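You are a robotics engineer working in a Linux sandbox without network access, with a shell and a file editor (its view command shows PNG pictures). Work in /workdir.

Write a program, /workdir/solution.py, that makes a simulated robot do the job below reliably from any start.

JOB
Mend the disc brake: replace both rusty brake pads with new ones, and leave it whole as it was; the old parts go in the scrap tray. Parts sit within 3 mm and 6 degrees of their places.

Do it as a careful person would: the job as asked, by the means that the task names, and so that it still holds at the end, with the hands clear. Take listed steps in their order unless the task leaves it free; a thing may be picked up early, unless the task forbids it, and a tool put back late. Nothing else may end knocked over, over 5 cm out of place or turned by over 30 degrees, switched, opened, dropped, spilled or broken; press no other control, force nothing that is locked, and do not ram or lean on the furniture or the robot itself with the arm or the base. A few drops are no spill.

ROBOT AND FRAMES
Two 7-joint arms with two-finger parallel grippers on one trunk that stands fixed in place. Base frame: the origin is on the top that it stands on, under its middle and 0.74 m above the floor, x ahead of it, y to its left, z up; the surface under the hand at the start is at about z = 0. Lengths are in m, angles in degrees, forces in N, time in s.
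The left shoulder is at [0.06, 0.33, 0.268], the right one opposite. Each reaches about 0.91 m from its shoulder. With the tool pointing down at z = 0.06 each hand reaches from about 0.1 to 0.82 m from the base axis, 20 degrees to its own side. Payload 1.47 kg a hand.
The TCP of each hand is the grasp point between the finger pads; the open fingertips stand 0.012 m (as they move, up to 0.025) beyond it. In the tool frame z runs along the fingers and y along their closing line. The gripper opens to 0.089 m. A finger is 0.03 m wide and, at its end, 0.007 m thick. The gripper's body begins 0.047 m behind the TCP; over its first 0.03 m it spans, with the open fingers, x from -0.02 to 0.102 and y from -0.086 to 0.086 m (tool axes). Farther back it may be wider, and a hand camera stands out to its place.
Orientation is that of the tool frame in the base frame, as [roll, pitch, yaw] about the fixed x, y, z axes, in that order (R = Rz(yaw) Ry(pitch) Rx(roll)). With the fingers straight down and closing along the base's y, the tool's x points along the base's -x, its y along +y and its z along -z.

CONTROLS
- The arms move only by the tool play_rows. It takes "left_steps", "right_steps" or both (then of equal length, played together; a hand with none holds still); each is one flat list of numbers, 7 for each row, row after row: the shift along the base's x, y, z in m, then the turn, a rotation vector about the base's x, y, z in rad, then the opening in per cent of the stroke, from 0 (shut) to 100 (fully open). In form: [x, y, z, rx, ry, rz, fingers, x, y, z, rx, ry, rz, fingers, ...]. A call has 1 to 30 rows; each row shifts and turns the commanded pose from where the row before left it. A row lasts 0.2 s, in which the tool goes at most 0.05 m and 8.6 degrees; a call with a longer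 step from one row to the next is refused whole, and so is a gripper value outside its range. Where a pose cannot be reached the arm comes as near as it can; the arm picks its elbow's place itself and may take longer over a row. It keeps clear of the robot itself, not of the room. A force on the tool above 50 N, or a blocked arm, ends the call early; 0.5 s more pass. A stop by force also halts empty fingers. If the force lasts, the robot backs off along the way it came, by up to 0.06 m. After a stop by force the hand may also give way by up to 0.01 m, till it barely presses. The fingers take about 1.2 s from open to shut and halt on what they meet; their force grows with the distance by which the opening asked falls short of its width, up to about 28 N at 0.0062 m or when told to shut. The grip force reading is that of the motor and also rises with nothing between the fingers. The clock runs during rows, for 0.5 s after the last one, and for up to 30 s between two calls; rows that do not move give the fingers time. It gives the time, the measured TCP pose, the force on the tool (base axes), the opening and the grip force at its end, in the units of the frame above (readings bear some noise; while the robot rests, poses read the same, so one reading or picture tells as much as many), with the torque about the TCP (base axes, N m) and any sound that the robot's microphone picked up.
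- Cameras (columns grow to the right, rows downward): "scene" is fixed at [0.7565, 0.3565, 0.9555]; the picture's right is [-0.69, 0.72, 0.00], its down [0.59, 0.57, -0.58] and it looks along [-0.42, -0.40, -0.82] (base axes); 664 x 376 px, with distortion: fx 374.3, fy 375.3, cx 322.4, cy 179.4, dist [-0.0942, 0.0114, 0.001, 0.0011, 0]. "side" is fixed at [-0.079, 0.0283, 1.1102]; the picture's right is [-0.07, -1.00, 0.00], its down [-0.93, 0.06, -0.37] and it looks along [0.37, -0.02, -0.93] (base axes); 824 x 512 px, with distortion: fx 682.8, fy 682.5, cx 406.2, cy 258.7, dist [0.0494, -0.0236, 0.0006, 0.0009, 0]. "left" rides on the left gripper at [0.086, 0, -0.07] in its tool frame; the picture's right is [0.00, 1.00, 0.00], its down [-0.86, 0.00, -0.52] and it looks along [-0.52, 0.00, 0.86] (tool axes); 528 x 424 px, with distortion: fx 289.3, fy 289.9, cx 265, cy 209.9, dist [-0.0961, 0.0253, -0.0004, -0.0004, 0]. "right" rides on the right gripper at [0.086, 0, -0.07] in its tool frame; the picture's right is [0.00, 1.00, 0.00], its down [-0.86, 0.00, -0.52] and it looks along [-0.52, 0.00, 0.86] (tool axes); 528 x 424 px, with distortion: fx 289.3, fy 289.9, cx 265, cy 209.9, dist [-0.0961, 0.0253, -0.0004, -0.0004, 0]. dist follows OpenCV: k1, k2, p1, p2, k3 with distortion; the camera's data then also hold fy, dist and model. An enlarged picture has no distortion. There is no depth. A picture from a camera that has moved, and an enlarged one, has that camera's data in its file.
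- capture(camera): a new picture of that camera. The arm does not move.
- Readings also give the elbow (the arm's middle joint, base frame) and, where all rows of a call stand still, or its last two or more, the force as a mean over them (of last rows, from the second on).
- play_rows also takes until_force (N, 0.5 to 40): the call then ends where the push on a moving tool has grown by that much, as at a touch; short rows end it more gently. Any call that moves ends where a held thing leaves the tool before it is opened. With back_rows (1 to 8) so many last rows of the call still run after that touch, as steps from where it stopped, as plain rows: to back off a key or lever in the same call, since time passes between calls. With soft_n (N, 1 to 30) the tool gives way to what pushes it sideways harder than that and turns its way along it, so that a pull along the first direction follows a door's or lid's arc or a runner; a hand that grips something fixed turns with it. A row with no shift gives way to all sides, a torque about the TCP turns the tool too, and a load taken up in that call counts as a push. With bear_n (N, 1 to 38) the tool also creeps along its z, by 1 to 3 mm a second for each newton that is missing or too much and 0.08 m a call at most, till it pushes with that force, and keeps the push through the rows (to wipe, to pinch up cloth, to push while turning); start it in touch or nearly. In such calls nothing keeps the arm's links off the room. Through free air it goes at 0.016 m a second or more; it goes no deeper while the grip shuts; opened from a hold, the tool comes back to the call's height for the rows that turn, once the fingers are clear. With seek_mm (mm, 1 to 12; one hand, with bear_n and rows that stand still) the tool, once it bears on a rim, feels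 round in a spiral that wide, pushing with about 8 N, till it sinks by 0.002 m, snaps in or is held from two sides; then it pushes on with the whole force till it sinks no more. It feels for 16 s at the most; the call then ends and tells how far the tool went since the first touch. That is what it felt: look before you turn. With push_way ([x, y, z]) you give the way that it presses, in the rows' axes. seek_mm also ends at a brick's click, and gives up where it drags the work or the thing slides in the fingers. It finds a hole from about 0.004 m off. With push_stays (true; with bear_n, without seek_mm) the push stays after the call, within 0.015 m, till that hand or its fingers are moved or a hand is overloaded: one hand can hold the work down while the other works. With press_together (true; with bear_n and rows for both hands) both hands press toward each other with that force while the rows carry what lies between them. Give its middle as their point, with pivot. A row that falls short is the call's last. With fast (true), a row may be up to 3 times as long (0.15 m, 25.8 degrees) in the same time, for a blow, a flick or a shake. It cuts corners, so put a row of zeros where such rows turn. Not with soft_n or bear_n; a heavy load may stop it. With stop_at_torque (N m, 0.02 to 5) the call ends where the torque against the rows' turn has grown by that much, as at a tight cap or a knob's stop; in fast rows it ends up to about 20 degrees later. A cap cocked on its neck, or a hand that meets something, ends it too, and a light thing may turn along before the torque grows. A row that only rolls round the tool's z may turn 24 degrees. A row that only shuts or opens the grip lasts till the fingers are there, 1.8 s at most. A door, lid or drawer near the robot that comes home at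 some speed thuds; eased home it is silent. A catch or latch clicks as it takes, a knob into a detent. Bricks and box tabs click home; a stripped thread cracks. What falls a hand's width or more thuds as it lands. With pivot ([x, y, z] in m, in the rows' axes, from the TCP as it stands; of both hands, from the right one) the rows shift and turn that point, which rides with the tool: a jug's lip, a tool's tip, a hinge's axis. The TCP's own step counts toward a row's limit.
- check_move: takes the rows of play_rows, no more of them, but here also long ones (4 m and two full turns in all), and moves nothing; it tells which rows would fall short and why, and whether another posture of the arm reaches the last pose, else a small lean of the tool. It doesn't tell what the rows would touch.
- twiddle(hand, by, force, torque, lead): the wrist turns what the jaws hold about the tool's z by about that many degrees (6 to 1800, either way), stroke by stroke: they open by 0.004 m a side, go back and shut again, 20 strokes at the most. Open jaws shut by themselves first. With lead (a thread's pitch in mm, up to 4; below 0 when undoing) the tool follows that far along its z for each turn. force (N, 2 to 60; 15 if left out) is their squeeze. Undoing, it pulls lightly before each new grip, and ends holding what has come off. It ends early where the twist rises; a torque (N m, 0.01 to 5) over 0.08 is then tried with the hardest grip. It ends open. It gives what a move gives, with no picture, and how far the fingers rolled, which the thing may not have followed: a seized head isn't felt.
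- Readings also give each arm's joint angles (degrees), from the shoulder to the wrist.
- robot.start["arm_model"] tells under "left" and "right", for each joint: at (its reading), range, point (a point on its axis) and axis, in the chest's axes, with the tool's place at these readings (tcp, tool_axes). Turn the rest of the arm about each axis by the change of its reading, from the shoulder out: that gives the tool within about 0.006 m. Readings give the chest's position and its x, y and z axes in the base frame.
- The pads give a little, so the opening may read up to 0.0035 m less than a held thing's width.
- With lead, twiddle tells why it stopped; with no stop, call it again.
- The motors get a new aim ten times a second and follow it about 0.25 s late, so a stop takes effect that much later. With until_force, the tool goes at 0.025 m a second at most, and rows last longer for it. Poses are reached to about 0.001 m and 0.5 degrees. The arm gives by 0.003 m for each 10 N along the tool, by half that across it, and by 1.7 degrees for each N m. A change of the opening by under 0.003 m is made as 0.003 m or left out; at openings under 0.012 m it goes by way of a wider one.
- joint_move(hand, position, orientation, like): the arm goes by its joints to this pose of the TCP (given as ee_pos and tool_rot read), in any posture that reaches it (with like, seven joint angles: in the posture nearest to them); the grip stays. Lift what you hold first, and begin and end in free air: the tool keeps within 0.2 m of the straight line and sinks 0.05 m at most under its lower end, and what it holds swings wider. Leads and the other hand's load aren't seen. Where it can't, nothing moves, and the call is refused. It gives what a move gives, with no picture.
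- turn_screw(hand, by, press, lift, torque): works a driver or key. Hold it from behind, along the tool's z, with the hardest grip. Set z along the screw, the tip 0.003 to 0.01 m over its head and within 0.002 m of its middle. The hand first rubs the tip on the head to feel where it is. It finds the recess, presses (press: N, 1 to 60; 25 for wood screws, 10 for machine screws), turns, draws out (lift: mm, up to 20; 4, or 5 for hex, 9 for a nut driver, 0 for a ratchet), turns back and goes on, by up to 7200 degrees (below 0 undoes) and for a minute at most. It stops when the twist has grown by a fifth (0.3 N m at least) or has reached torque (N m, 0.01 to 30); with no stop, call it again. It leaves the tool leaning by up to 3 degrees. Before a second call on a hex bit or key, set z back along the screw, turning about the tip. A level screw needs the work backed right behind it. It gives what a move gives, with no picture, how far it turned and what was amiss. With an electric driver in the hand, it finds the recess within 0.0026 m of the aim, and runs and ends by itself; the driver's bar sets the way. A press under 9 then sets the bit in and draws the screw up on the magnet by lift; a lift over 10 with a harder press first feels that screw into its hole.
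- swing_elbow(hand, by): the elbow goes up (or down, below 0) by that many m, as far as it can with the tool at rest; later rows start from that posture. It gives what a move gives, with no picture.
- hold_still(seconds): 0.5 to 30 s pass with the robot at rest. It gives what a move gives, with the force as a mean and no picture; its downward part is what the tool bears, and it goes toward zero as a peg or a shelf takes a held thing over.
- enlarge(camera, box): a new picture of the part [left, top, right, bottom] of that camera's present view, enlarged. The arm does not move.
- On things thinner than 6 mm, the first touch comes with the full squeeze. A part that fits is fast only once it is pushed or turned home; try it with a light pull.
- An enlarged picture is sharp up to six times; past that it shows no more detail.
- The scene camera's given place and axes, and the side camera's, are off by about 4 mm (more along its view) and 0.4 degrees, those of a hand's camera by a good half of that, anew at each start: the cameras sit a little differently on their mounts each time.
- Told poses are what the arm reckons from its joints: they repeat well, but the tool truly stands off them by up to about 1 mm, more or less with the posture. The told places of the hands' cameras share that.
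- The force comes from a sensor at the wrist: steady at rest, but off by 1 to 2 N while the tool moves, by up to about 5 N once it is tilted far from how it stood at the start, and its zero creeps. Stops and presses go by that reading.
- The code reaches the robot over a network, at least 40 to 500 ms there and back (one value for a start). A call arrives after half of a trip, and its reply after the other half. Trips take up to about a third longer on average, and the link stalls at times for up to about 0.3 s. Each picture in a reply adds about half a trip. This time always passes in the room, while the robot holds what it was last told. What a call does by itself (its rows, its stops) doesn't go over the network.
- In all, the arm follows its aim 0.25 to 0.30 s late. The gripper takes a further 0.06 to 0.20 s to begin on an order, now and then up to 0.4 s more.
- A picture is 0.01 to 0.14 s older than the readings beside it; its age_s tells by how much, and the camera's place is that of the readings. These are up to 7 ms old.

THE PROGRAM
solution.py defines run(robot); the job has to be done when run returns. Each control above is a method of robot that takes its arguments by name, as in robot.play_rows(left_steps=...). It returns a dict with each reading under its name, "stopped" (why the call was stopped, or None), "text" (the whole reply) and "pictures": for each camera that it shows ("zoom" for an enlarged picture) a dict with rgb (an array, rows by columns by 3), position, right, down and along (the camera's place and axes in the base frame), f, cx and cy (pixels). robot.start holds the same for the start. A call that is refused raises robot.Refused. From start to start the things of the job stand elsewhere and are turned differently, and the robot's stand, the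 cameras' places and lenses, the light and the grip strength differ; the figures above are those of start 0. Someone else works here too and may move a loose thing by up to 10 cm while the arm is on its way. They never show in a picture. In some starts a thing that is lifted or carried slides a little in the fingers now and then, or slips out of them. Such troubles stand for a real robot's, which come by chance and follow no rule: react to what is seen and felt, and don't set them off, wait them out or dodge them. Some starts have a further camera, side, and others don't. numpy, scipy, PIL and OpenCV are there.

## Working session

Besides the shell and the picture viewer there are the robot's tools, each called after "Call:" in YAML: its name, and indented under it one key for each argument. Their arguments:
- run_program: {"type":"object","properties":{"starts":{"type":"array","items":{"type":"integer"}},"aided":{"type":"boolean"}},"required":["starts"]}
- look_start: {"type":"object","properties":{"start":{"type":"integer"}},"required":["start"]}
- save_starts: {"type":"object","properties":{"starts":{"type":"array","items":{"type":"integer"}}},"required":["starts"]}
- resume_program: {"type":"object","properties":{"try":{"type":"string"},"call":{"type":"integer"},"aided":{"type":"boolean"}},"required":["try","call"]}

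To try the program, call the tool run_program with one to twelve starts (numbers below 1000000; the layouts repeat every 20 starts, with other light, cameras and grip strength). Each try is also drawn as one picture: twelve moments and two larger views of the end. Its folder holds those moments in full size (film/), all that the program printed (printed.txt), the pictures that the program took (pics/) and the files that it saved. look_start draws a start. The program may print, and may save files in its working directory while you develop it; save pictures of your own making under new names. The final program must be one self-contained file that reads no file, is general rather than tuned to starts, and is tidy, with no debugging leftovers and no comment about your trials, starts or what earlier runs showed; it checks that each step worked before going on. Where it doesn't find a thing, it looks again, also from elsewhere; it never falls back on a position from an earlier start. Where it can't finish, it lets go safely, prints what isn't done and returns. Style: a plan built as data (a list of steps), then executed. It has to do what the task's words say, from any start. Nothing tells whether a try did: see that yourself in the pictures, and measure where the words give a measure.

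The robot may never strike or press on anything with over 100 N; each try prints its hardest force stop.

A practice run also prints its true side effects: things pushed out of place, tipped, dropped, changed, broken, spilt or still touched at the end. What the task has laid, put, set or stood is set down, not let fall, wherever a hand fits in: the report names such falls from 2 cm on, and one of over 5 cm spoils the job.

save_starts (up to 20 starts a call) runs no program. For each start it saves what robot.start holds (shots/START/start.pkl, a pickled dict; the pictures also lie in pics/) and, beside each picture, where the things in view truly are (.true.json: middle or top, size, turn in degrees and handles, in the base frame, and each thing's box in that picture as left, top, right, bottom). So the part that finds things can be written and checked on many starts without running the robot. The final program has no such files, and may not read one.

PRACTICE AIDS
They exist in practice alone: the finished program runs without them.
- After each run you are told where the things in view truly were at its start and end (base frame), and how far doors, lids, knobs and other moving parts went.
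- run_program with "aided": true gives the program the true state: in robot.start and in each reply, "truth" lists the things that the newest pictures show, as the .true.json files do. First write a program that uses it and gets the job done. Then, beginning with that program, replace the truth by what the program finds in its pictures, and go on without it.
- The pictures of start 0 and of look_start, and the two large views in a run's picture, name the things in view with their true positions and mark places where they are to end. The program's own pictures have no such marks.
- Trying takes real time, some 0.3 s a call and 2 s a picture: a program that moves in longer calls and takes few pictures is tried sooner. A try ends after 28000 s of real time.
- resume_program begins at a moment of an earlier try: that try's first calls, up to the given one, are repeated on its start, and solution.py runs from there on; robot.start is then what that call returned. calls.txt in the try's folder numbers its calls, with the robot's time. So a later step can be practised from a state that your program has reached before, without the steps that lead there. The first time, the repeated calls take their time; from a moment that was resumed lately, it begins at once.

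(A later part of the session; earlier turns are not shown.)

View /workdir/v/a.png

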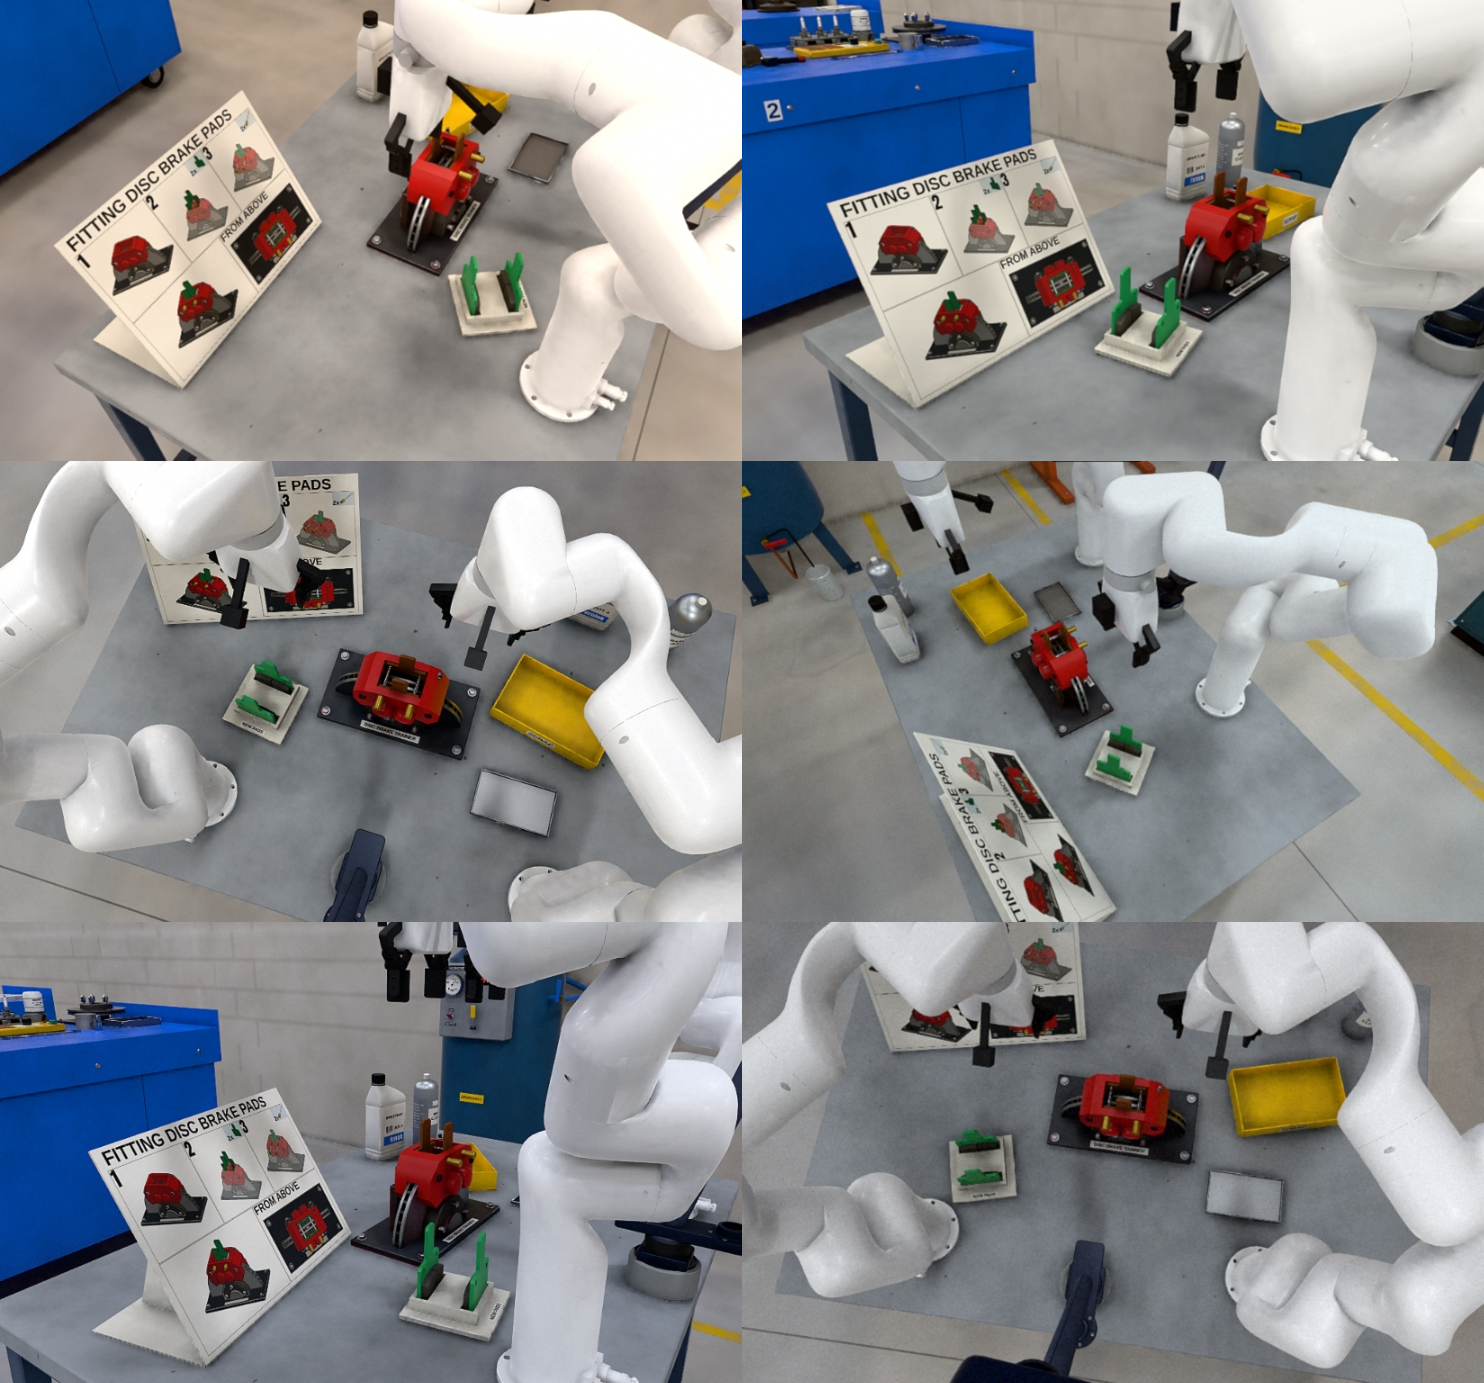

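View /workdir/v/b.png

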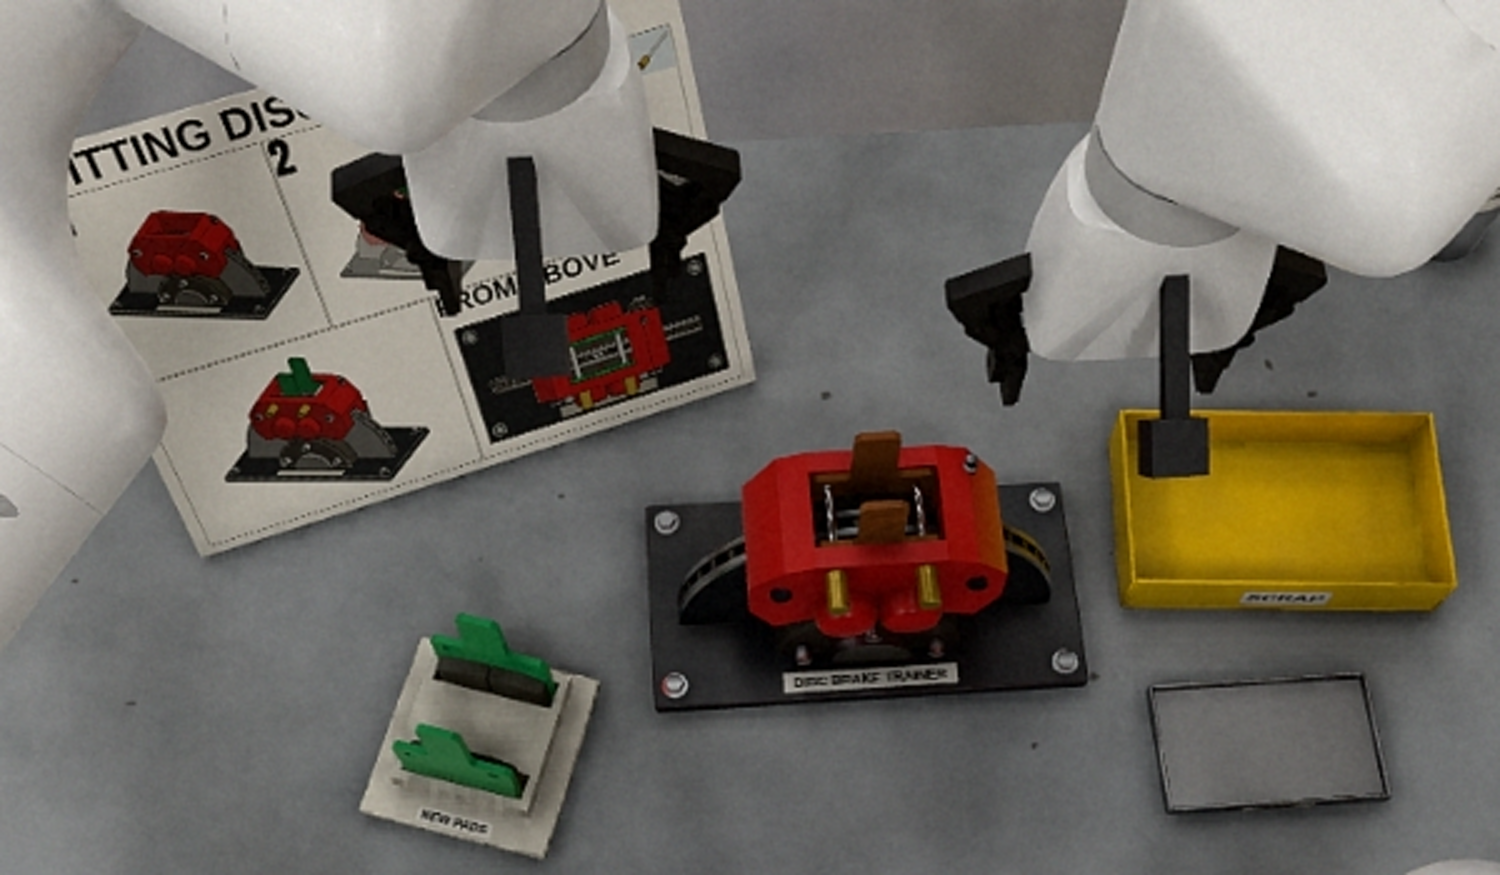

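```bash
cd /workdir; cat > lib0.py <<'E'
import numpy as np, cv2, pickle
from scipy.spatial.transform import Rotation as Rot

def rpy(a): return Rot.from_euler('xyz', a, degrees=True).as_matrix()
def Rz(a): return Rot.from_euler('z', a, degrees=True).as_matrix()
def Ry(a): return Rot.from_euler('y', a, degrees=True).as_matrix()
def Rx(a): return Rot.from_euler('x', a, degrees=True).as_matrix()
DOWN = np.diag([-1., 1., -1.])

class Bot:
    def __init__(s, robot):
        s.r = robot; s.last = robot.start; s.n=0
        s.cmd = {h: s.pose(h) for h in ('left', 'right')}
        s.g = {h: float(np.clip(s.last[h+'_gripper_width']/0.089*100,0,100)) for h in ('left','right')}
        for h in s.g:
            if s.last[h+'_finger_force']>10: s.g[h]=0
    def pose(s, h):
        return np.array(s.last[h + '_ee_pos'], float), rpy(s.last[h + '_tool_rot'])
    def show(s,h,tag=''):
        l=s.last
        print(tag,h,'t',l['clock'],l[h+'_ee_pos'],l[h+'_tool_rot'],'F',l[h+'_force'],'T',l[h+'_ft_torque'],'w',l[h+'_gripper_width'],l[h+'_finger_force'],'stop',l['stopped'],flush=True)
    def move(s, h, p=None, R=None, g=None, step=0.04, turn=8, resync=False, **kw):
        if resync: s.cmd[h]=s.pose(h)
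        p0, R0 = s.cmd[h]
        p = p0 if p is None else np.array(p, float); R = R0 if R is None else R
        if g is not None: s.g[h] = g
        rv = Rot.from_matrix(R @ R0.T).as_rotvec()
        n = max(1, int(np.ceil(max(np.linalg.norm(p - p0) / step, np.degrees(np.linalg.norm(rv)) / turn))))
        row = list((p - p0) / n) + list(rv / n) + [s.g[h]]
        while n > 0:
            k = min(n, 30); n -= k
            s.last = s.r.play_rows(**{h + '_steps': [float(x) for x in row] * k}, **kw)
            if s.last['stopped']: break
        s.cmd[h] = s.pose(h) if (s.last['stopped'] or kw) else (p, R)
        return s.last
    def snap(s, cam, name, box=None):
        if box is None:
            r = s.r.capture(camera=cam); p = r['pictures'][cam]
        else:
            r = s.r.enlarge(camera=cam, box=[int(x) for x in box]); p = r['pictures']['zoom']
        p=dict(p); p['truth']=r.get('truth'); p['state']={k:v for k,v in r.items() if k not in('pictures','truth')}
        pickle.dump(p, open(name + '.pkl', 'wb')); cv2.imwrite(name + '.png', p['rgb'][:, :, ::-1])
        return p
    def zoom(s, cam, name, P, k):
        p0, R0 = s.pose(cam)
        c = R0.T @ (np.array(P) - p0) - np.array([0.086, 0, -0.07])
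        x, y, z = c[1], c @ [-0.8558, 0, -0.5173], c @ [-0.5173, 0, 0.8558]
        u, v = 265 + 289.3 * x / z, 210 + 289.3 * y / z
        w, h = 528 / k / 2, 424 / k / 2
        u = np.clip(u, w, 528 - w); v = np.clip(v, h, 424 - h)
        return s.snap(cam, name, [u - w, v - h, u + w, v + h])
E
cat lib0.py > solution.py; cat >> solution.py <<'E'

def run(robot):
    b = Bot(robot)
    print(robot.start.get('truth'))
    C = np.array([0.39, -0.075, 0.15])
    b.zoom('left','leaf',[0.61,0.217,0.133],1.6)
    b.move('left',[0.33,0.25,0.30],DOWN)
    b.show('left'); print(b.last['text']); print(b.last.keys(), b.last['pictures'].keys())
    b.zoom('left','rack',[0.31,0.19,0.08],2)
    b.move('right',C+[0.085,0,0.11],DOWN); b.show('right')
    p=b.zoom('right','top',C,1.6); print({k:v for k,v in p.items() if k not in('rgb','truth','state')}, p['rgb'].shape); print(p['state']['text'])
    b.move('right',C+[-0.07,0,0.13],DOWN)
    b.move('right',C+[-0.09,0,0.04],DOWN); b.show('right')
    b.zoom('right','front',C+[-0.03,0,0],2)
    b.move('right',C+[-0.09,0,0.0],Ry(-25)@DOWN); b.show('right')
    b.zoom('right','front2',C+[-0.03,0,0],2)
    b.move('right',C+[-0.07,0,0.13],DOWN)
    b.move('right',C+[-0.03,-0.25,0.13],DOWN)
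    b.move('left',[0.33,0.2,0.30],Rz(-90)@DOWN);b.show('left')
    b.zoom('left','rack2',[0.31,0.19,0.08],2)
    b.move('left',C+[-0.03,0.12,0.10],Rz(-90)@DOWN);b.show('left')
    b.move('left',C+[-0.03,0.10,0.06],Rz(-90)@Ry(-20)@DOWN);b.show('left')
    b.zoom('left','sidev',C+[-0.02,0.02,0],2)
E
```

```text
(no output)
```

Call:
run_program:
  starts: [0]
  aided: true

```text
start 0: the program ran to its end; ended at 19 s after 17 calls; force stops 0; side effects: none; picture: runs/002_start0/film.png
truly, at the start (base frame, m): new brake pad middle [0.278, 0.202, 0.067], turned -108.0 degrees; new brake pad middle [0.341, 0.181, 0.067], turned 72.0 degrees; retaining pin middle [0.378, -0.047, 0.15], turned -90.0 degrees; retaining pin middle [0.378, -0.103, 0.15], turned -90.0 degrees; rusty brake pad middle [0.372, -0.075, 0.153], turned -90.0 degrees; rusty brake pad middle [0.408, -0.075, 0.153], turned 90.0 degrees; scrap tray inside top [0.436, -0.372, 0.004], turned -95.0 degrees; pin dish middle [0.27, -0.34, 0.006], turned -90.0 degrees; scrap tray middle [0.436, -0.372, 0.023], turned -95.0 degrees; leaflet middle [0.61, 0.217, 0.133], turned -74.0 degrees
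truly, at the end (base frame, m): new brake pad middle [0.278, 0.202, 0.067], turned -108.0 degrees; new brake pad middle [0.341, 0.181, 0.067], turned 72.0 degrees; retaining pin middle [0.378, -0.047, 0.15], turned -90.0 degrees; retaining pin middle [0.378, -0.103, 0.15], turned -90.0 degrees; rusty brake pad middle [0.372, -0.075, 0.153], turned -90.0 degrees; rusty brake pad middle [0.408, -0.075, 0.153], turned 90.0 degrees; scrap tray inside top [0.436, -0.372, 0.004], turned -95.0 degrees; pad holder middle [0.303, 0.193, 0.014], turned -108.0 degrees; scrap tray middle [0.436, -0.372, 0.023], turned -95.0 degrees; pin dish middle [0.27, -0.34, 0.006], turned -90.0 degrees; leaflet middle [0.61, 0.217, 0.133], turned -74.0 degrees; brake fluid bottle middle [0.71, -0.395, 0.109], turned -98.0 degrees; brake cleaner can middle [0.68, -0.545, 0.097], turned -76.0 degrees
 'leaflet', 'centre': [0.61, 0.217, 0.133], 'size': [0.42, 0.193, 0.265], 'yaw': -74.0, 'tilt': 0, 'foot_top_z': [0.0, 0.265]}]
 left t 2.0 [0.3296, 0.2498, 0.2994] [-179.9, 0.1, 180.0] F [0.1, -0.1, -0.7] T [0.03, 0.02, 0.0] w 0.0887 0.0 stop None
clock: 2.0
left_ee_pos: [0.3296, 0.2498, 0.2994]
left_tool_rot: [-179.9, 0.1, 180.0]
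left_force: [0.1, -0.1, -0.7]
left_ft_torque: [0.03, 0.02, 0.0]
left_gripper_width: 0.0887
left_finger_force: 0.0
left_joint angles: [34.1, -40.7, -12.7, 139.0, -8.3, 81.0, -154.3]
left_elbow: [-0.06, 0.4251, 0.5241]
right_ee_pos: [0.3519, -0.1711, 0.3836]
right_tool_rot: [180.0, 0.0, 180.0]
right_force: [0.0, 0.1, 0.0]
right_ft_torque: [-0.01, 0.0, 0.0]
right_gripper_width: 0.0887
right_finger_force: 0.1
right_joint angles: [68.5, -31.9, -27.5, 116.5, -14.2, 92.3, -135.9]
right_elbow: [0.04, -0.446, 0.5412]
left joints allow a turn about the tool's z of: [100.0, -360.0]
chest position: [-0.0002, -0.0001, 0.268]
chest axes: [[1.0, 0.0, 0.0], [0.0, 1.0, 0.0], [0.0, 0.0, 1.0]]
dict_keys(['stopped', 'text', 'clock', 'left_ee_pos', 'left_tool_rot', 'left_force', 'left_ft_torque', 'left_gripper_width', 'left_finger_force', 'left_joint angles', 'left_elbow', 'right_ee_pos', 'right_tool_rot', 'right_force', 'right_ft_torque', 'right_gripper_width', 'right_finger_force', 'right_joint angles', 'right_elbow', "left joints allow a turn about the tool's z of", 'chest position', 'chest axes', 'truth', 'pictures']) dict_keys([])
 right t 3.8 [0.4754, -0.0754, 0.2606] [-179.9, -0.1, 179.9] F [-0.1, -0.1, 0.0] T [0.02, -0.03, 0.0] w 0.0887 0.0 stop None
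{'position': array([ 0.3899, -0.076 ,  0.3298]), 'right': array([ 1.0e-04,  1.0e+00, -2.1e-03]), 'down': array([0.8572, 0.0009, 0.5151]), 'along': array([ 0.5151, -0.0019, -0.8572]), 'f': 430.8, 'cx': 263.6, 'cy': 337.5, 'age_s': 0.029} (425, 528, 3)
1.49 times; it has an f, cx and cy of its own
 right t 6.5 [0.2998, -0.0745, 0.1899] [-179.9, 0.0, -180.0] F [0.2, -0.1, -0.3] T [0.02, 0.03, 0.0] w 0.0887 0.0 stop None
 right t 8.1 [0.2996, -0.075, 0.1504] [179.7, 25.1, 179.6] F [0.7, -0.1, -1.1] T [0.01, 0.02, -0.01] w 0.0887 0.2 stop None
 left t 15.5 [0.3307, 0.199, 0.2996] [179.8, 0.2, 90.2] F [0.1, -0.2, -0.1] T [0.02, 0.01, 0.0] w 0.0887 0.1 stop None
 left t 17.4 [0.3602, 0.0445, 0.2495] [-179.7, -0.3, 90.2] F [-0.2, -0.1, 0.1] T [0.02, -0.02, 0.0] w 0.0887 0.0 stop None
 left t 18.6 [0.3599, 0.0239, 0.21] [179.8, 19.9, 90.1] F [-0.2, -0.1, 0.1] T [0.03, -0.02, 0.01] w 0.0887 0.0 stop None
```

```bash
cd /workdir; ls runs/002_start0 runs/002_start0/pics; cat runs/002_start0/calls.txt | cut -c1-200; cat > mont.py <<'E'
import sys,cv2,numpy as np
def mont(files,out,cols=3,scale=1.0):
    ims=[cv2.imread(f) if isinstance(f,str) else f for f in files]
    ims=[cv2.resize(i,None,fx=scale,fy=scale,interpolation=cv2.INTER_CUBIC if scale>1 else cv2.INTER_AREA) for i in ims]
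    H=max(i.shape[0] for i in ims);W=max(i.shape[1] for i in ims)
    rows=(len(ims)+cols-1)//cols
    o=np.zeros((rows*H,cols*W,3),np.uint8)
    for k,i in enumerate(ims): o[k//cols*H:k//cols*H+i.shape[0],k%cols*W:k%cols*W+i.shape[1]]=i
    cv2.imwrite(out,o)
if __name__=='__main__':
    mont(sys.argv[3:],'v/a.png',int(sys.argv[1]),float(sys.argv[2]))
E
cd runs/002_start0; D=$PWD; cd ../..; python3 mont.py 2 1.4 $D/leaf.png $D/rack.png $D/top.png $D/front.png $D/front2.png $D/sidev.png
```

```text
runs/002_start0:
calls.txt
film
film.png
front.pkl
front.png
front2.pkl
front2.png
leaf.pkl
leaf.png
pics
printed.txt
rack.pkl
rack.png
rack2.pkl
rack2.png
sidev.pkl
sidev.png
solution.py
top.pkl
top.png

runs/002_start0/pics:
000_left.json
000_left.png
000_right.json
000_right.png
000_scene.json
000_scene.png
000_side.json
000_side.png
001_zoom.json
001_zoom.png
003_zoom.json
003_zoom.png
005_zoom.json
005_zoom.png
009_zoom.json
009_zoom.png
011_zoom.json
011_zoom.png
016_zoom.json
016_zoom.png
020_zoom.json
020_zoom.png
1 0.1 s enlarge
2 2.0 s play_rows
3 2.1 s enlarge
4 3.8 s play_rows
5 3.8 s enlarge
6 5.3 s play_rows
7 6.5 s play_rows
8 6.6 s enlarge
9 8.1 s play_rows
10 8.2 s enlarge
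11 9.7 s play_rows
12 12.4 s play_rows
13 15.5 s play_rows
14 15.7 s enlarge
15 17.4 s play_rows
16 18.6 s play_rows
17 18.7 s enlarge
```

View /workdir/v/a.png

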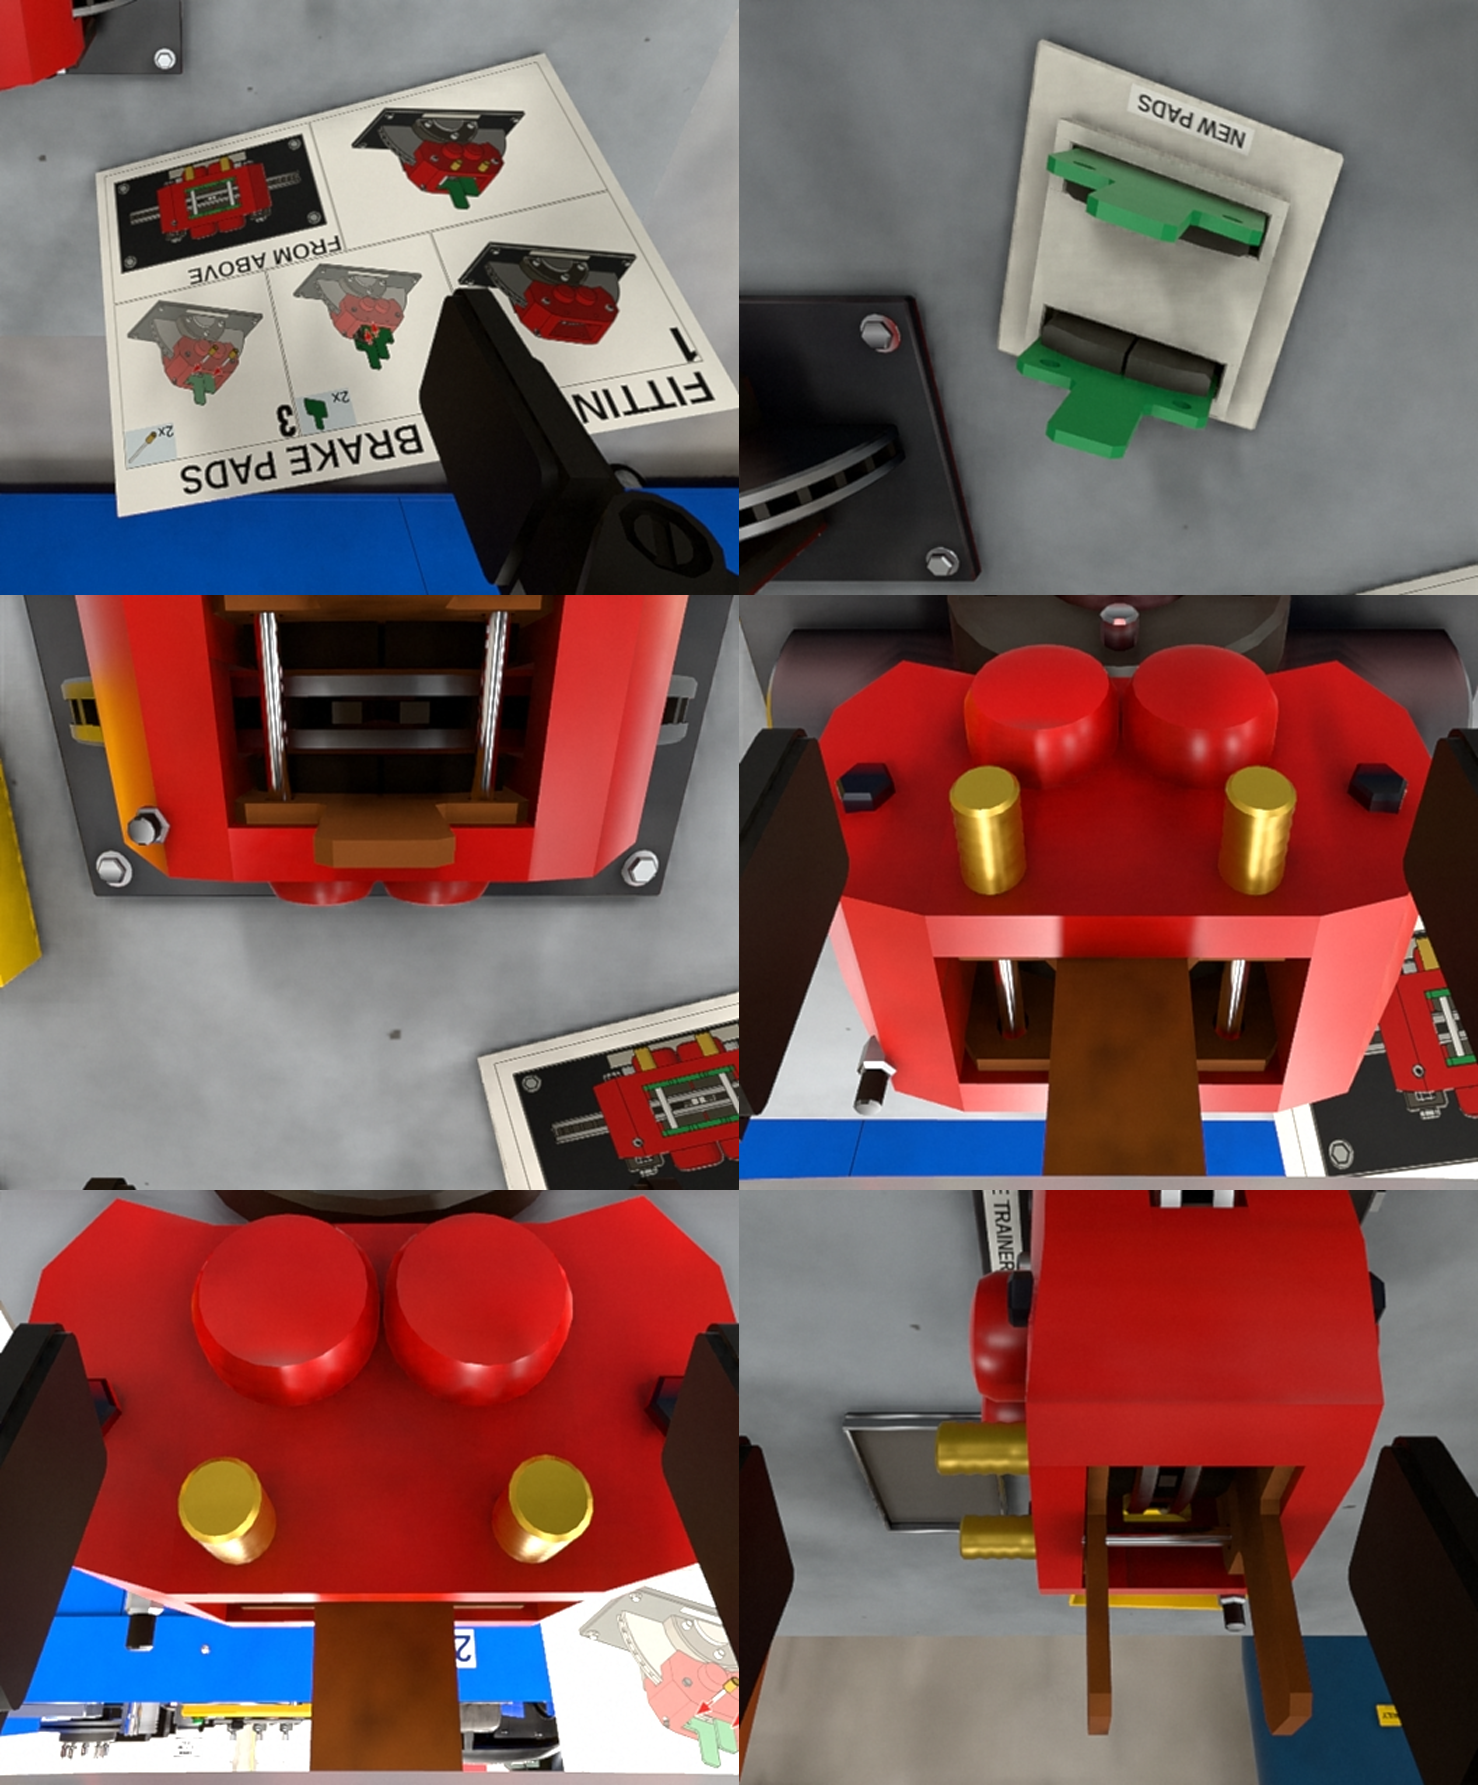

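```bash
cd /workdir; cat > geo.py <<'E'
import pickle,numpy as np,cv2
np.set_printoptions(precision=4,suppress=True,linewidth=160)
def load(f): return pickle.load(open(f,'rb'))
def ray(p,u,v):
    if 'dist' in p:
        K=np.array([[p['f'],0,p['cx']],[0,p['fy'],p['cy']],[0,0,1]])
        x,y=cv2.undistortPoints(np.array([[[u,v]]],float),K,np.array(p['dist'],float))[0,0]
    else: x,y=(u-p['cx'])/p['f'],(v-p['cy'])/p['f']
    return p['along']+x*p['right']+y*p['down']
def hit(p,u,v,ax,val):
    d=ray(p,u,v); return p['position']+d*(val-p['position'][ax])/d[ax]
def tri(obs):
    A=np.zeros((3,3));b=np.zeros(3)
    for p,u,v in obs:
        d=ray(p,u,v);d/=np.linalg.norm(d);M=np.eye(3)-np.outer(d,d);A+=M;b+=M@p['position']
    return np.linalg.solve(A,b)
E
python3 - <<'E'
from geo import *
D='runs/002_start0/'
top,front,front2,side,rack=[load(D+n+'.pkl') for n in('top','front','front2','sidev','rack')]
B=np.array([0.39,-0.075,0])
def T(x,y): return top,x/1.4,(y-595)/1.4
def F(x,y): return front,(x-739)/1.4,(y-595)/1.4
def F2(x,y): return front2,x/1.4,(y-1190)/1.4
def S(x,y): return side,(x-739)/1.4,(y-1190)/1.4
print('pin end',tri([F(985,788),F2(220,1502)])-B,tri([F(1260,788),F2(551,1500)])-B)
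print('pocket far corner',tri([T(228,827),F(962,1083)])-B,tri([T(534,827),F(1285,1083)])-B)
print('top far corner',tri([T(230,881),F(965,1110)])-B)
for z in(0.162,0.164,0.166):
  print(z,'near corner',hit(*F(935,958),2,z)-B,hit(*F(1310,958),2,z)-B,'front edge',hit(*F(922,915),2,z)-B,hit(*F(1322,915),2,z)-B)
print('tab top',hit(*T(327,842),2,.21)-B,hit(*T(442,867),2,.21)-B,hit(*T(314,863),2,.205)-B,hit(*T(453,863),2,.205)-B)
print('head',hit(*S(938,1447),2,.15)-B,hit(*S(1027,1450),2,.15)-B,hit(*S(960,1537),2,.15)-B,hit(*S(1037,1537),2,.15)-B)
print('shaft',hit(*T(260,650),2,.15)-B,hit(*T(281,650),2,.15)-B)
print('disc',hit(*T(380,676),2,.13)-B,hit(*T(380,749),2,.13)-B)
print('pad',hit(*T(232,815),2,.16)-B,hit(*T(529,815),2,.16)-B,hit(*T(245,802),2,.16)-B,hit(*T(245,824),2,.16)-B)
print('boss',tri([F(1040,678),F2(284,1290)])-B, hit(*F2(284,1366),0,.339)-B)
print('nipple',tri([T(146,830),F(868,1108)])-B)
E
```

```text
pin end [-0.0643 -0.0255  0.1505] [-0.0643  0.0292  0.1505]
pocket far corner [ 0.0275 -0.0381  0.1608] [0.0275 0.0427 0.1605]
top far corner [ 0.0416 -0.039   0.1606]
0.162 near corner [-0.026  -0.0377  0.162 ] [-0.0263  0.0418  0.162 ] front edge [-0.0404 -0.0386  0.162 ] [-0.0406  0.0422  0.162 ]
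0.164 near corner [-0.0291 -0.0369  0.164 ] [-0.0293  0.0409  0.164 ] front edge [-0.0432 -0.0378  0.164 ] [-0.0434  0.0413  0.164 ]
0.166 near corner [-0.0322 -0.0362  0.166 ] [-0.0324  0.04    0.166 ] front edge [-0.046 -0.037  0.166] [-0.0462  0.0405  0.166 ]
tab top [ 0.0221 -0.0092  0.21  ] [0.0267 0.0128 0.21  ] [ 0.0271 -0.0123  0.205 ] [0.027  0.0156 0.205 ]
head [-0.0615  0.0357  0.15  ] [-0.0395  0.0342  0.15  ] [-0.0619 -0.0183  0.15  ] [-0.0386 -0.0184  0.15  ]
shaft [-0.0117 -0.0282  0.15  ] [-0.0117 -0.023   0.15  ]
disc [-0.007   0.0016  0.13  ] [0.0109 0.0018 0.13  ]
pad [ 0.0246 -0.0373  0.16  ] [0.0246 0.0406 0.16  ] [ 0.0215 -0.0336  0.16  ] [ 0.0269 -0.0342  0.16  ]
boss [-0.0606 -0.0178  0.1103] [-0.051  -0.0178  0.1224]
nipple [ 0.0272 -0.0589  0.1664]
```

```bash
cd /workdir; cat lib0.py > solution.py; cat >> solution.py <<'E'

def tr(b,name):
    for t in b.last.get('truth') or []:
        if name in t['name']: print('    ',t)
def run(robot):
    b = Bot(robot)
    B = np.array([0.39, -0.075, 0.0])
    h='right'
    b.move('left',[0.30,0.2,0.30],Rz(-90)@DOWN)
    for sy,dy in((-1,-0.02),(1,0.03)):
        G=B+[-0.058,sy*0.028,0.168]
        b.move(h,G+[-0.01,0,0.07],DOWN,g=35)
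        b.move(h,G+[-0.01,0,0.0],step=0.02); b.move(h,G); b.show(h,'at')
        b.move(h,g=0); b.show(h,'grip')
        b.zoom(h,f'grip{sy}',G+[0,0,-0.018],3)
        for k in range(4):
            b.move(h,G+[-0.004*(k+1),0,0],step=0.002); b.show(h,'pull')
        b.move(h,G+[-0.05,0,0],step=0.005); b.show(h,'pull')
        b.move(h,G+[-0.095,0,0],step=0.005); b.show(h,'pull')
        b.zoom(h,f'out{sy}',G+[-0.04,0,-0.018],2)
        if sy==-1:
            b.move('left',B+[-0.085,0.09,0.17],Rz(-90)@Ry(-20)@DOWN)
            b.zoom('left','sidepin',G+[-0.04,0,-0.018],2.5); tr(b,'pin')
            b.move('left',[0.30,0.2,0.30],Rz(-90)@DOWN)
        D=np.array([0.27,-0.34,0])
        R=Rz(-90)@DOWN
        P=D+[dy,0.035,0]
        b.move(h,G+[-0.095,0,0.05])
        b.move(h,P+[0,0,0.2],R); b.move(h,P+[0,0,0.04],R)
        b.move(h,P+[0,0,0.02],R,until_force=3,step=0.002); b.show(h,'down')
        b.move(h,g=28); b.show(h,'open')
        b.move(h,P+[0,0,0.06],R,step=0.01)
        b.move(h,P+[0,-0.06,0.10],R)
        b.zoom(h,f'dish{sy}',D,2); b.move(h); tr(b,'pin')
        b.move(h,P+[0,0,0.2],R)
    b.move(h,B+[-0.09,0,0.22],DOWN,g=100)
    b.move(h,B+[-0.09,0,0.15],Ry(-25)@DOWN)
    b.zoom(h,'holes',B+[-0.04,0,0.15],3)
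    b.move(h,B+[-0.09,0,0.25],DOWN,g=100)
    b.move(h,B+[0.06,0,0.26],DOWN,g=100)
    b.zoom(h,'top',B+[0,0,0.15],1.5)
E
```

```text
(no output)
```

Call:
run_program:
  starts: [0]
  aided: true

```text
start 0: the program ran to its end; ended at 73 s after 54 calls; force stops 0; side effects: none; picture: runs/003_start0/film.png
truly, at the start (base frame, m): new brake pad middle [0.278, 0.202, 0.067], turned -108.0 degrees; new brake pad middle [0.341, 0.181, 0.067], turned 72.0 degrees; retaining pin middle [0.378, -0.047, 0.15], turned -90.0 degrees; retaining pin middle [0.378, -0.103, 0.15], turned -90.0 degrees; rusty brake pad middle [0.372, -0.075, 0.153], turned -90.0 degrees; rusty brake pad middle [0.408, -0.075, 0.153], turned 90.0 degrees; scrap tray inside top [0.436, -0.372, 0.004], turned -95.0 degrees; pin dish middle [0.27, -0.34, 0.006], turned -90.0 degrees; scrap tray middle [0.436, -0.372, 0.023], turned -95.0 degrees; leaflet middle [0.61, 0.217, 0.133], turned -74.0 degrees
truly, at the end (base frame, m): new brake pad middle [0.278, 0.202, 0.067], turned -108.0 degrees; new brake pad middle [0.341, 0.181, 0.067], turned 72.0 degrees; retaining pin middle [0.294, -0.351, 0.01], turned 172.0 degrees; retaining pin middle [0.253, -0.351, 0.01], turned -180.0 degrees; rusty brake pad middle [0.372, -0.075, 0.153], turned -90.0 degrees; rusty brake pad middle [0.408, -0.075, 0.153], turned 90.0 degrees; scrap tray inside top [0.436, -0.372, 0.004], turned -95.0 degrees; pad holder middle [0.303, 0.193, 0.014], turned -108.0 degrees; leaflet middle [0.61, 0.217, 0.133], turned -74.0 degrees; scrap tray middle [0.436, -0.372, 0.023], turned -95.0 degrees; pin dish middle [0.27, -0.34, 0.006], turned -90.0 degrees; brake fluid bottle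 middle [0.71, -0.395, 0.109], turned -98.0 degrees
 on the row's line, as far along as the tool got
open right t 31.5 [0.2504, -0.3047, 0.0295] [180.0, 0.1, 90.2] F [0.0, -0.1, -0.1] T [0.03, -0.01, 0.01] w 0.0243 0.0 stop None
     {'name': 'retaining pin', 'centre': [0.378, -0.047, 0.15], 'size': [0.014, 0.014, 0.105], 'yaw': -90.0, 'tilt': 90, 'foot_top_z': [0.143, 0.157]}
     {'name': 'retaining pin', 'centre': [0.252, -0.352, 0.01], 'size': [0.014, 0.014, 0.105], 'yaw': -180.0, 'tilt': 87, 'foot_top_z': [-0.002, 0.021]}
     {'name': 'pin dish', 'centre': [0.27, -0.34, 0.006], 'size': [0.15, 0.09, 0.012], 'yaw': -90.0, 'tilt': 0, 'foot_top_z': [0.0, 0.012]}
at right t 41.3 [0.3322, -0.0472, 0.1678] [180.0, 0.1, 179.6] F [-0.1, -0.3, 0.0] T [0.04, -0.02, -0.01] w 0.0315 0.0 stop None
grip right t 43.0 [0.3322, -0.047, 0.1678] [179.9, 0.1, 179.7] F [0.3, 1.0, -0.1] T [0.04, 0.02, 0.07] w 0.0141 27.5 stop None
pull right t 44.3 [0.3322, -0.0469, 0.1676] [179.8, 0.3, 179.5] F [9.1, 2.6, 0.1] T [0.06, 0.01, 0.16] w 0.0141 27.8 stop None
pull right t 45.5 [0.3299, -0.0468, 0.168] [179.7, 0.4, 179.5] F [12.1, 3.8, -0.2] T [0.11, -0.02, 0.25] w 0.0141 27.9 stop None
pull right t 46.7 [0.3256, -0.0469, 0.1681] [179.7, 0.4, 179.6] F [12.0, 3.9, 0.0] T [0.11, -0.01, 0.26] w 0.0141 27.7 stop None
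pull right t 47.9 [0.3221, -0.0471, 0.1683] [179.7, 0.4, 179.6] F [12.4, 3.8, -0.1] T [0.06, 0.0, 0.25] w 0.0141 28.0 stop None
pull right t 50.0 [0.2824, -0.0474, 0.1686] [179.9, 0.2, 179.7] F [0.4, 1.2, 0.1] T [0.02, -0.02, 0.08] w 0.0141 27.4 stop None
pull right t 52.6 [0.2373, -0.0469, 0.1679] [-180.0, 0.1, 179.5] F [0.3, -0.1, -0.2] T [0.02, 0.06, -0.02] w 0.0141 27.7 stop None
down right t 59.4 [0.3006, -0.3049, 0.037] [179.8, 0.0, 90.1] F [0.3, -0.1, 0.4] T [0.02, 0.0, 0.0] w 0.0141 27.7 stop stopped in row 3 (right hand): the force on the tool changed by as much as was asked; the commanded pose now lies on the row's line, as far along as the tool got
open right t 60.6 [0.3005, -0.3049, 0.0371] [179.8, 0.0, 89.6] F [-0.2, 0.4, 0.4] T [-0.02, 0.02, 0.0] w 0.0243 0.2 stop None
     {'name': 'retaining pin', 'centre': [0.294, -0.351, 0.01], 'size': [0.014, 0.014, 0.105], 'yaw': 172.0, 'tilt': 87, 'foot_top_z': [-0.002, 0.022]}
     {'name': 'retaining pin', 'centre': [0.253, -0.351, 0.01], 'size': [0.014, 0.014, 0.105], 'yaw': -180.0, 'tilt': 87, 'foot_top_z': [-0.002, 0.021]}
     {'name': 'pin dish', 'centre': [0.27, -0.34, 0.006], 'size': [0.15, 0.09, 0.012], 'yaw': -90.0, 'tilt': 0, 'foot_top_z': [0.0, 0.012]}
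```

```bash
cd /workdir; D=runs/003_start0; cut -c1-220 $D/printed.txt | head -16; python3 mont.py 3 1.0 $D/grip-1.png $D/out-1.png $D/sidepin.png $D/dish-1.png $D/dish1.png $D/holes.png $D/top.png $D/grip1.png $D/out1.png
```

```text
at right t 7.0 [0.3318, -0.1034, 0.1685] [179.9, 0.0, 179.8] F [0.0, 0.2, 0.1] T [-0.03, 0.0, 0.0] w 0.0308 0.1 stop None
grip right t 8.4 [0.3318, -0.1032, 0.1685] [179.9, 0.0, 179.9] F [-0.1, 0.8, 0.0] T [0.03, -0.02, 0.05] w 0.0141 28.3 stop None
pull right t 9.8 [0.3309, -0.103, 0.1686] [179.8, 0.2, 179.7] F [7.6, 1.2, 0.0] T [0.04, -0.03, 0.06] w 0.0141 28.6 stop None
pull right t 11.0 [0.3274, -0.103, 0.1686] [179.8, 0.2, 179.7] F [8.7, 1.4, -0.1] T [0.02, -0.01, 0.09] w 0.0141 27.9 stop None
pull right t 12.2 [0.3233, -0.103, 0.1684] [179.8, 0.2, 179.7] F [8.8, 0.8, -0.4] T [0.05, 0.02, 0.07] w 0.0141 28.1 stop None
pull right t 13.4 [0.3197, -0.1027, 0.1687] [179.8, 0.2, 179.6] F [9.1, 0.6, -0.1] T [0.04, 0.06, 0.05] w 0.0141 27.7 stop None
pull right t 15.4 [0.2816, -0.1029, 0.1682] [179.9, 0.0, 179.7] F [0.3, -0.1, -0.3] T [0.02, 0.05, 0.0] w 0.0141 27.7 stop None
pull right t 18.0 [0.237, -0.1027, 0.1683] [179.9, 0.1, 179.8] F [0.1, -0.1, -0.4] T [0.02, 0.02, 0.0] w 0.0141 27.6 stop None
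     {'name': 'retaining pin', 'centre': [0.378, -0.047, 0.15], 'size': [0.014, 0.014, 0.105], 'yaw': -90.0, 'tilt': 90, 'foot_top_z': [0.143, 0.157]}
     {'name': 'retaining pin', 'centre': [0.284, -0.103, 0.15], 'size': [0.014, 0.014, 0.105], 'yaw': -90.0, 'tilt': 90, 'foot_top_z': [0.143, 0.157]}
     {'name': 'pin dish', 'centre': [0.27, -0.34, 0.006], 'size': [0.15, 0.09, 0.012], 'yaw': -90.0, 'tilt': 0, 'foot_top_z': [0.0, 0.012]}
down right t 30.3 [0.2504, -0.3047, 0.0295] [180.0, 0.1, 90.2] F [0.3, -0.1, 0.4] T [0.04, 0.02, 0.0] w 0.0141 28.2 stop stopped in row 7 (right hand): the force on the tool changed by as much as was asked; the commanded
open right t 31.5 [0.2504, -0.3047, 0.0295] [180.0, 0.1, 90.2] F [0.0, -0.1, -0.1] T [0.03, -0.01, 0.01] w 0.0243 0.0 stop None
     {'name': 'retaining pin', 'centre': [0.378, -0.047, 0.15], 'size': [0.014, 0.014, 0.105], 'yaw': -90.0, 'tilt': 90, 'foot_top_z': [0.143, 0.157]}
     {'name': 'retaining pin', 'centre': [0.252, -0.352, 0.01], 'size': [0.014, 0.014, 0.105], 'yaw': -180.0, 'tilt': 87, 'foot_top_z': [-0.002, 0.021]}
     {'name': 'pin dish', 'centre': [0.27, -0.34, 0.006], 'size': [0.15, 0.09, 0.012], 'yaw': -90.0, 'tilt': 0, 'foot_top_z': [0.0, 0.012]}
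```

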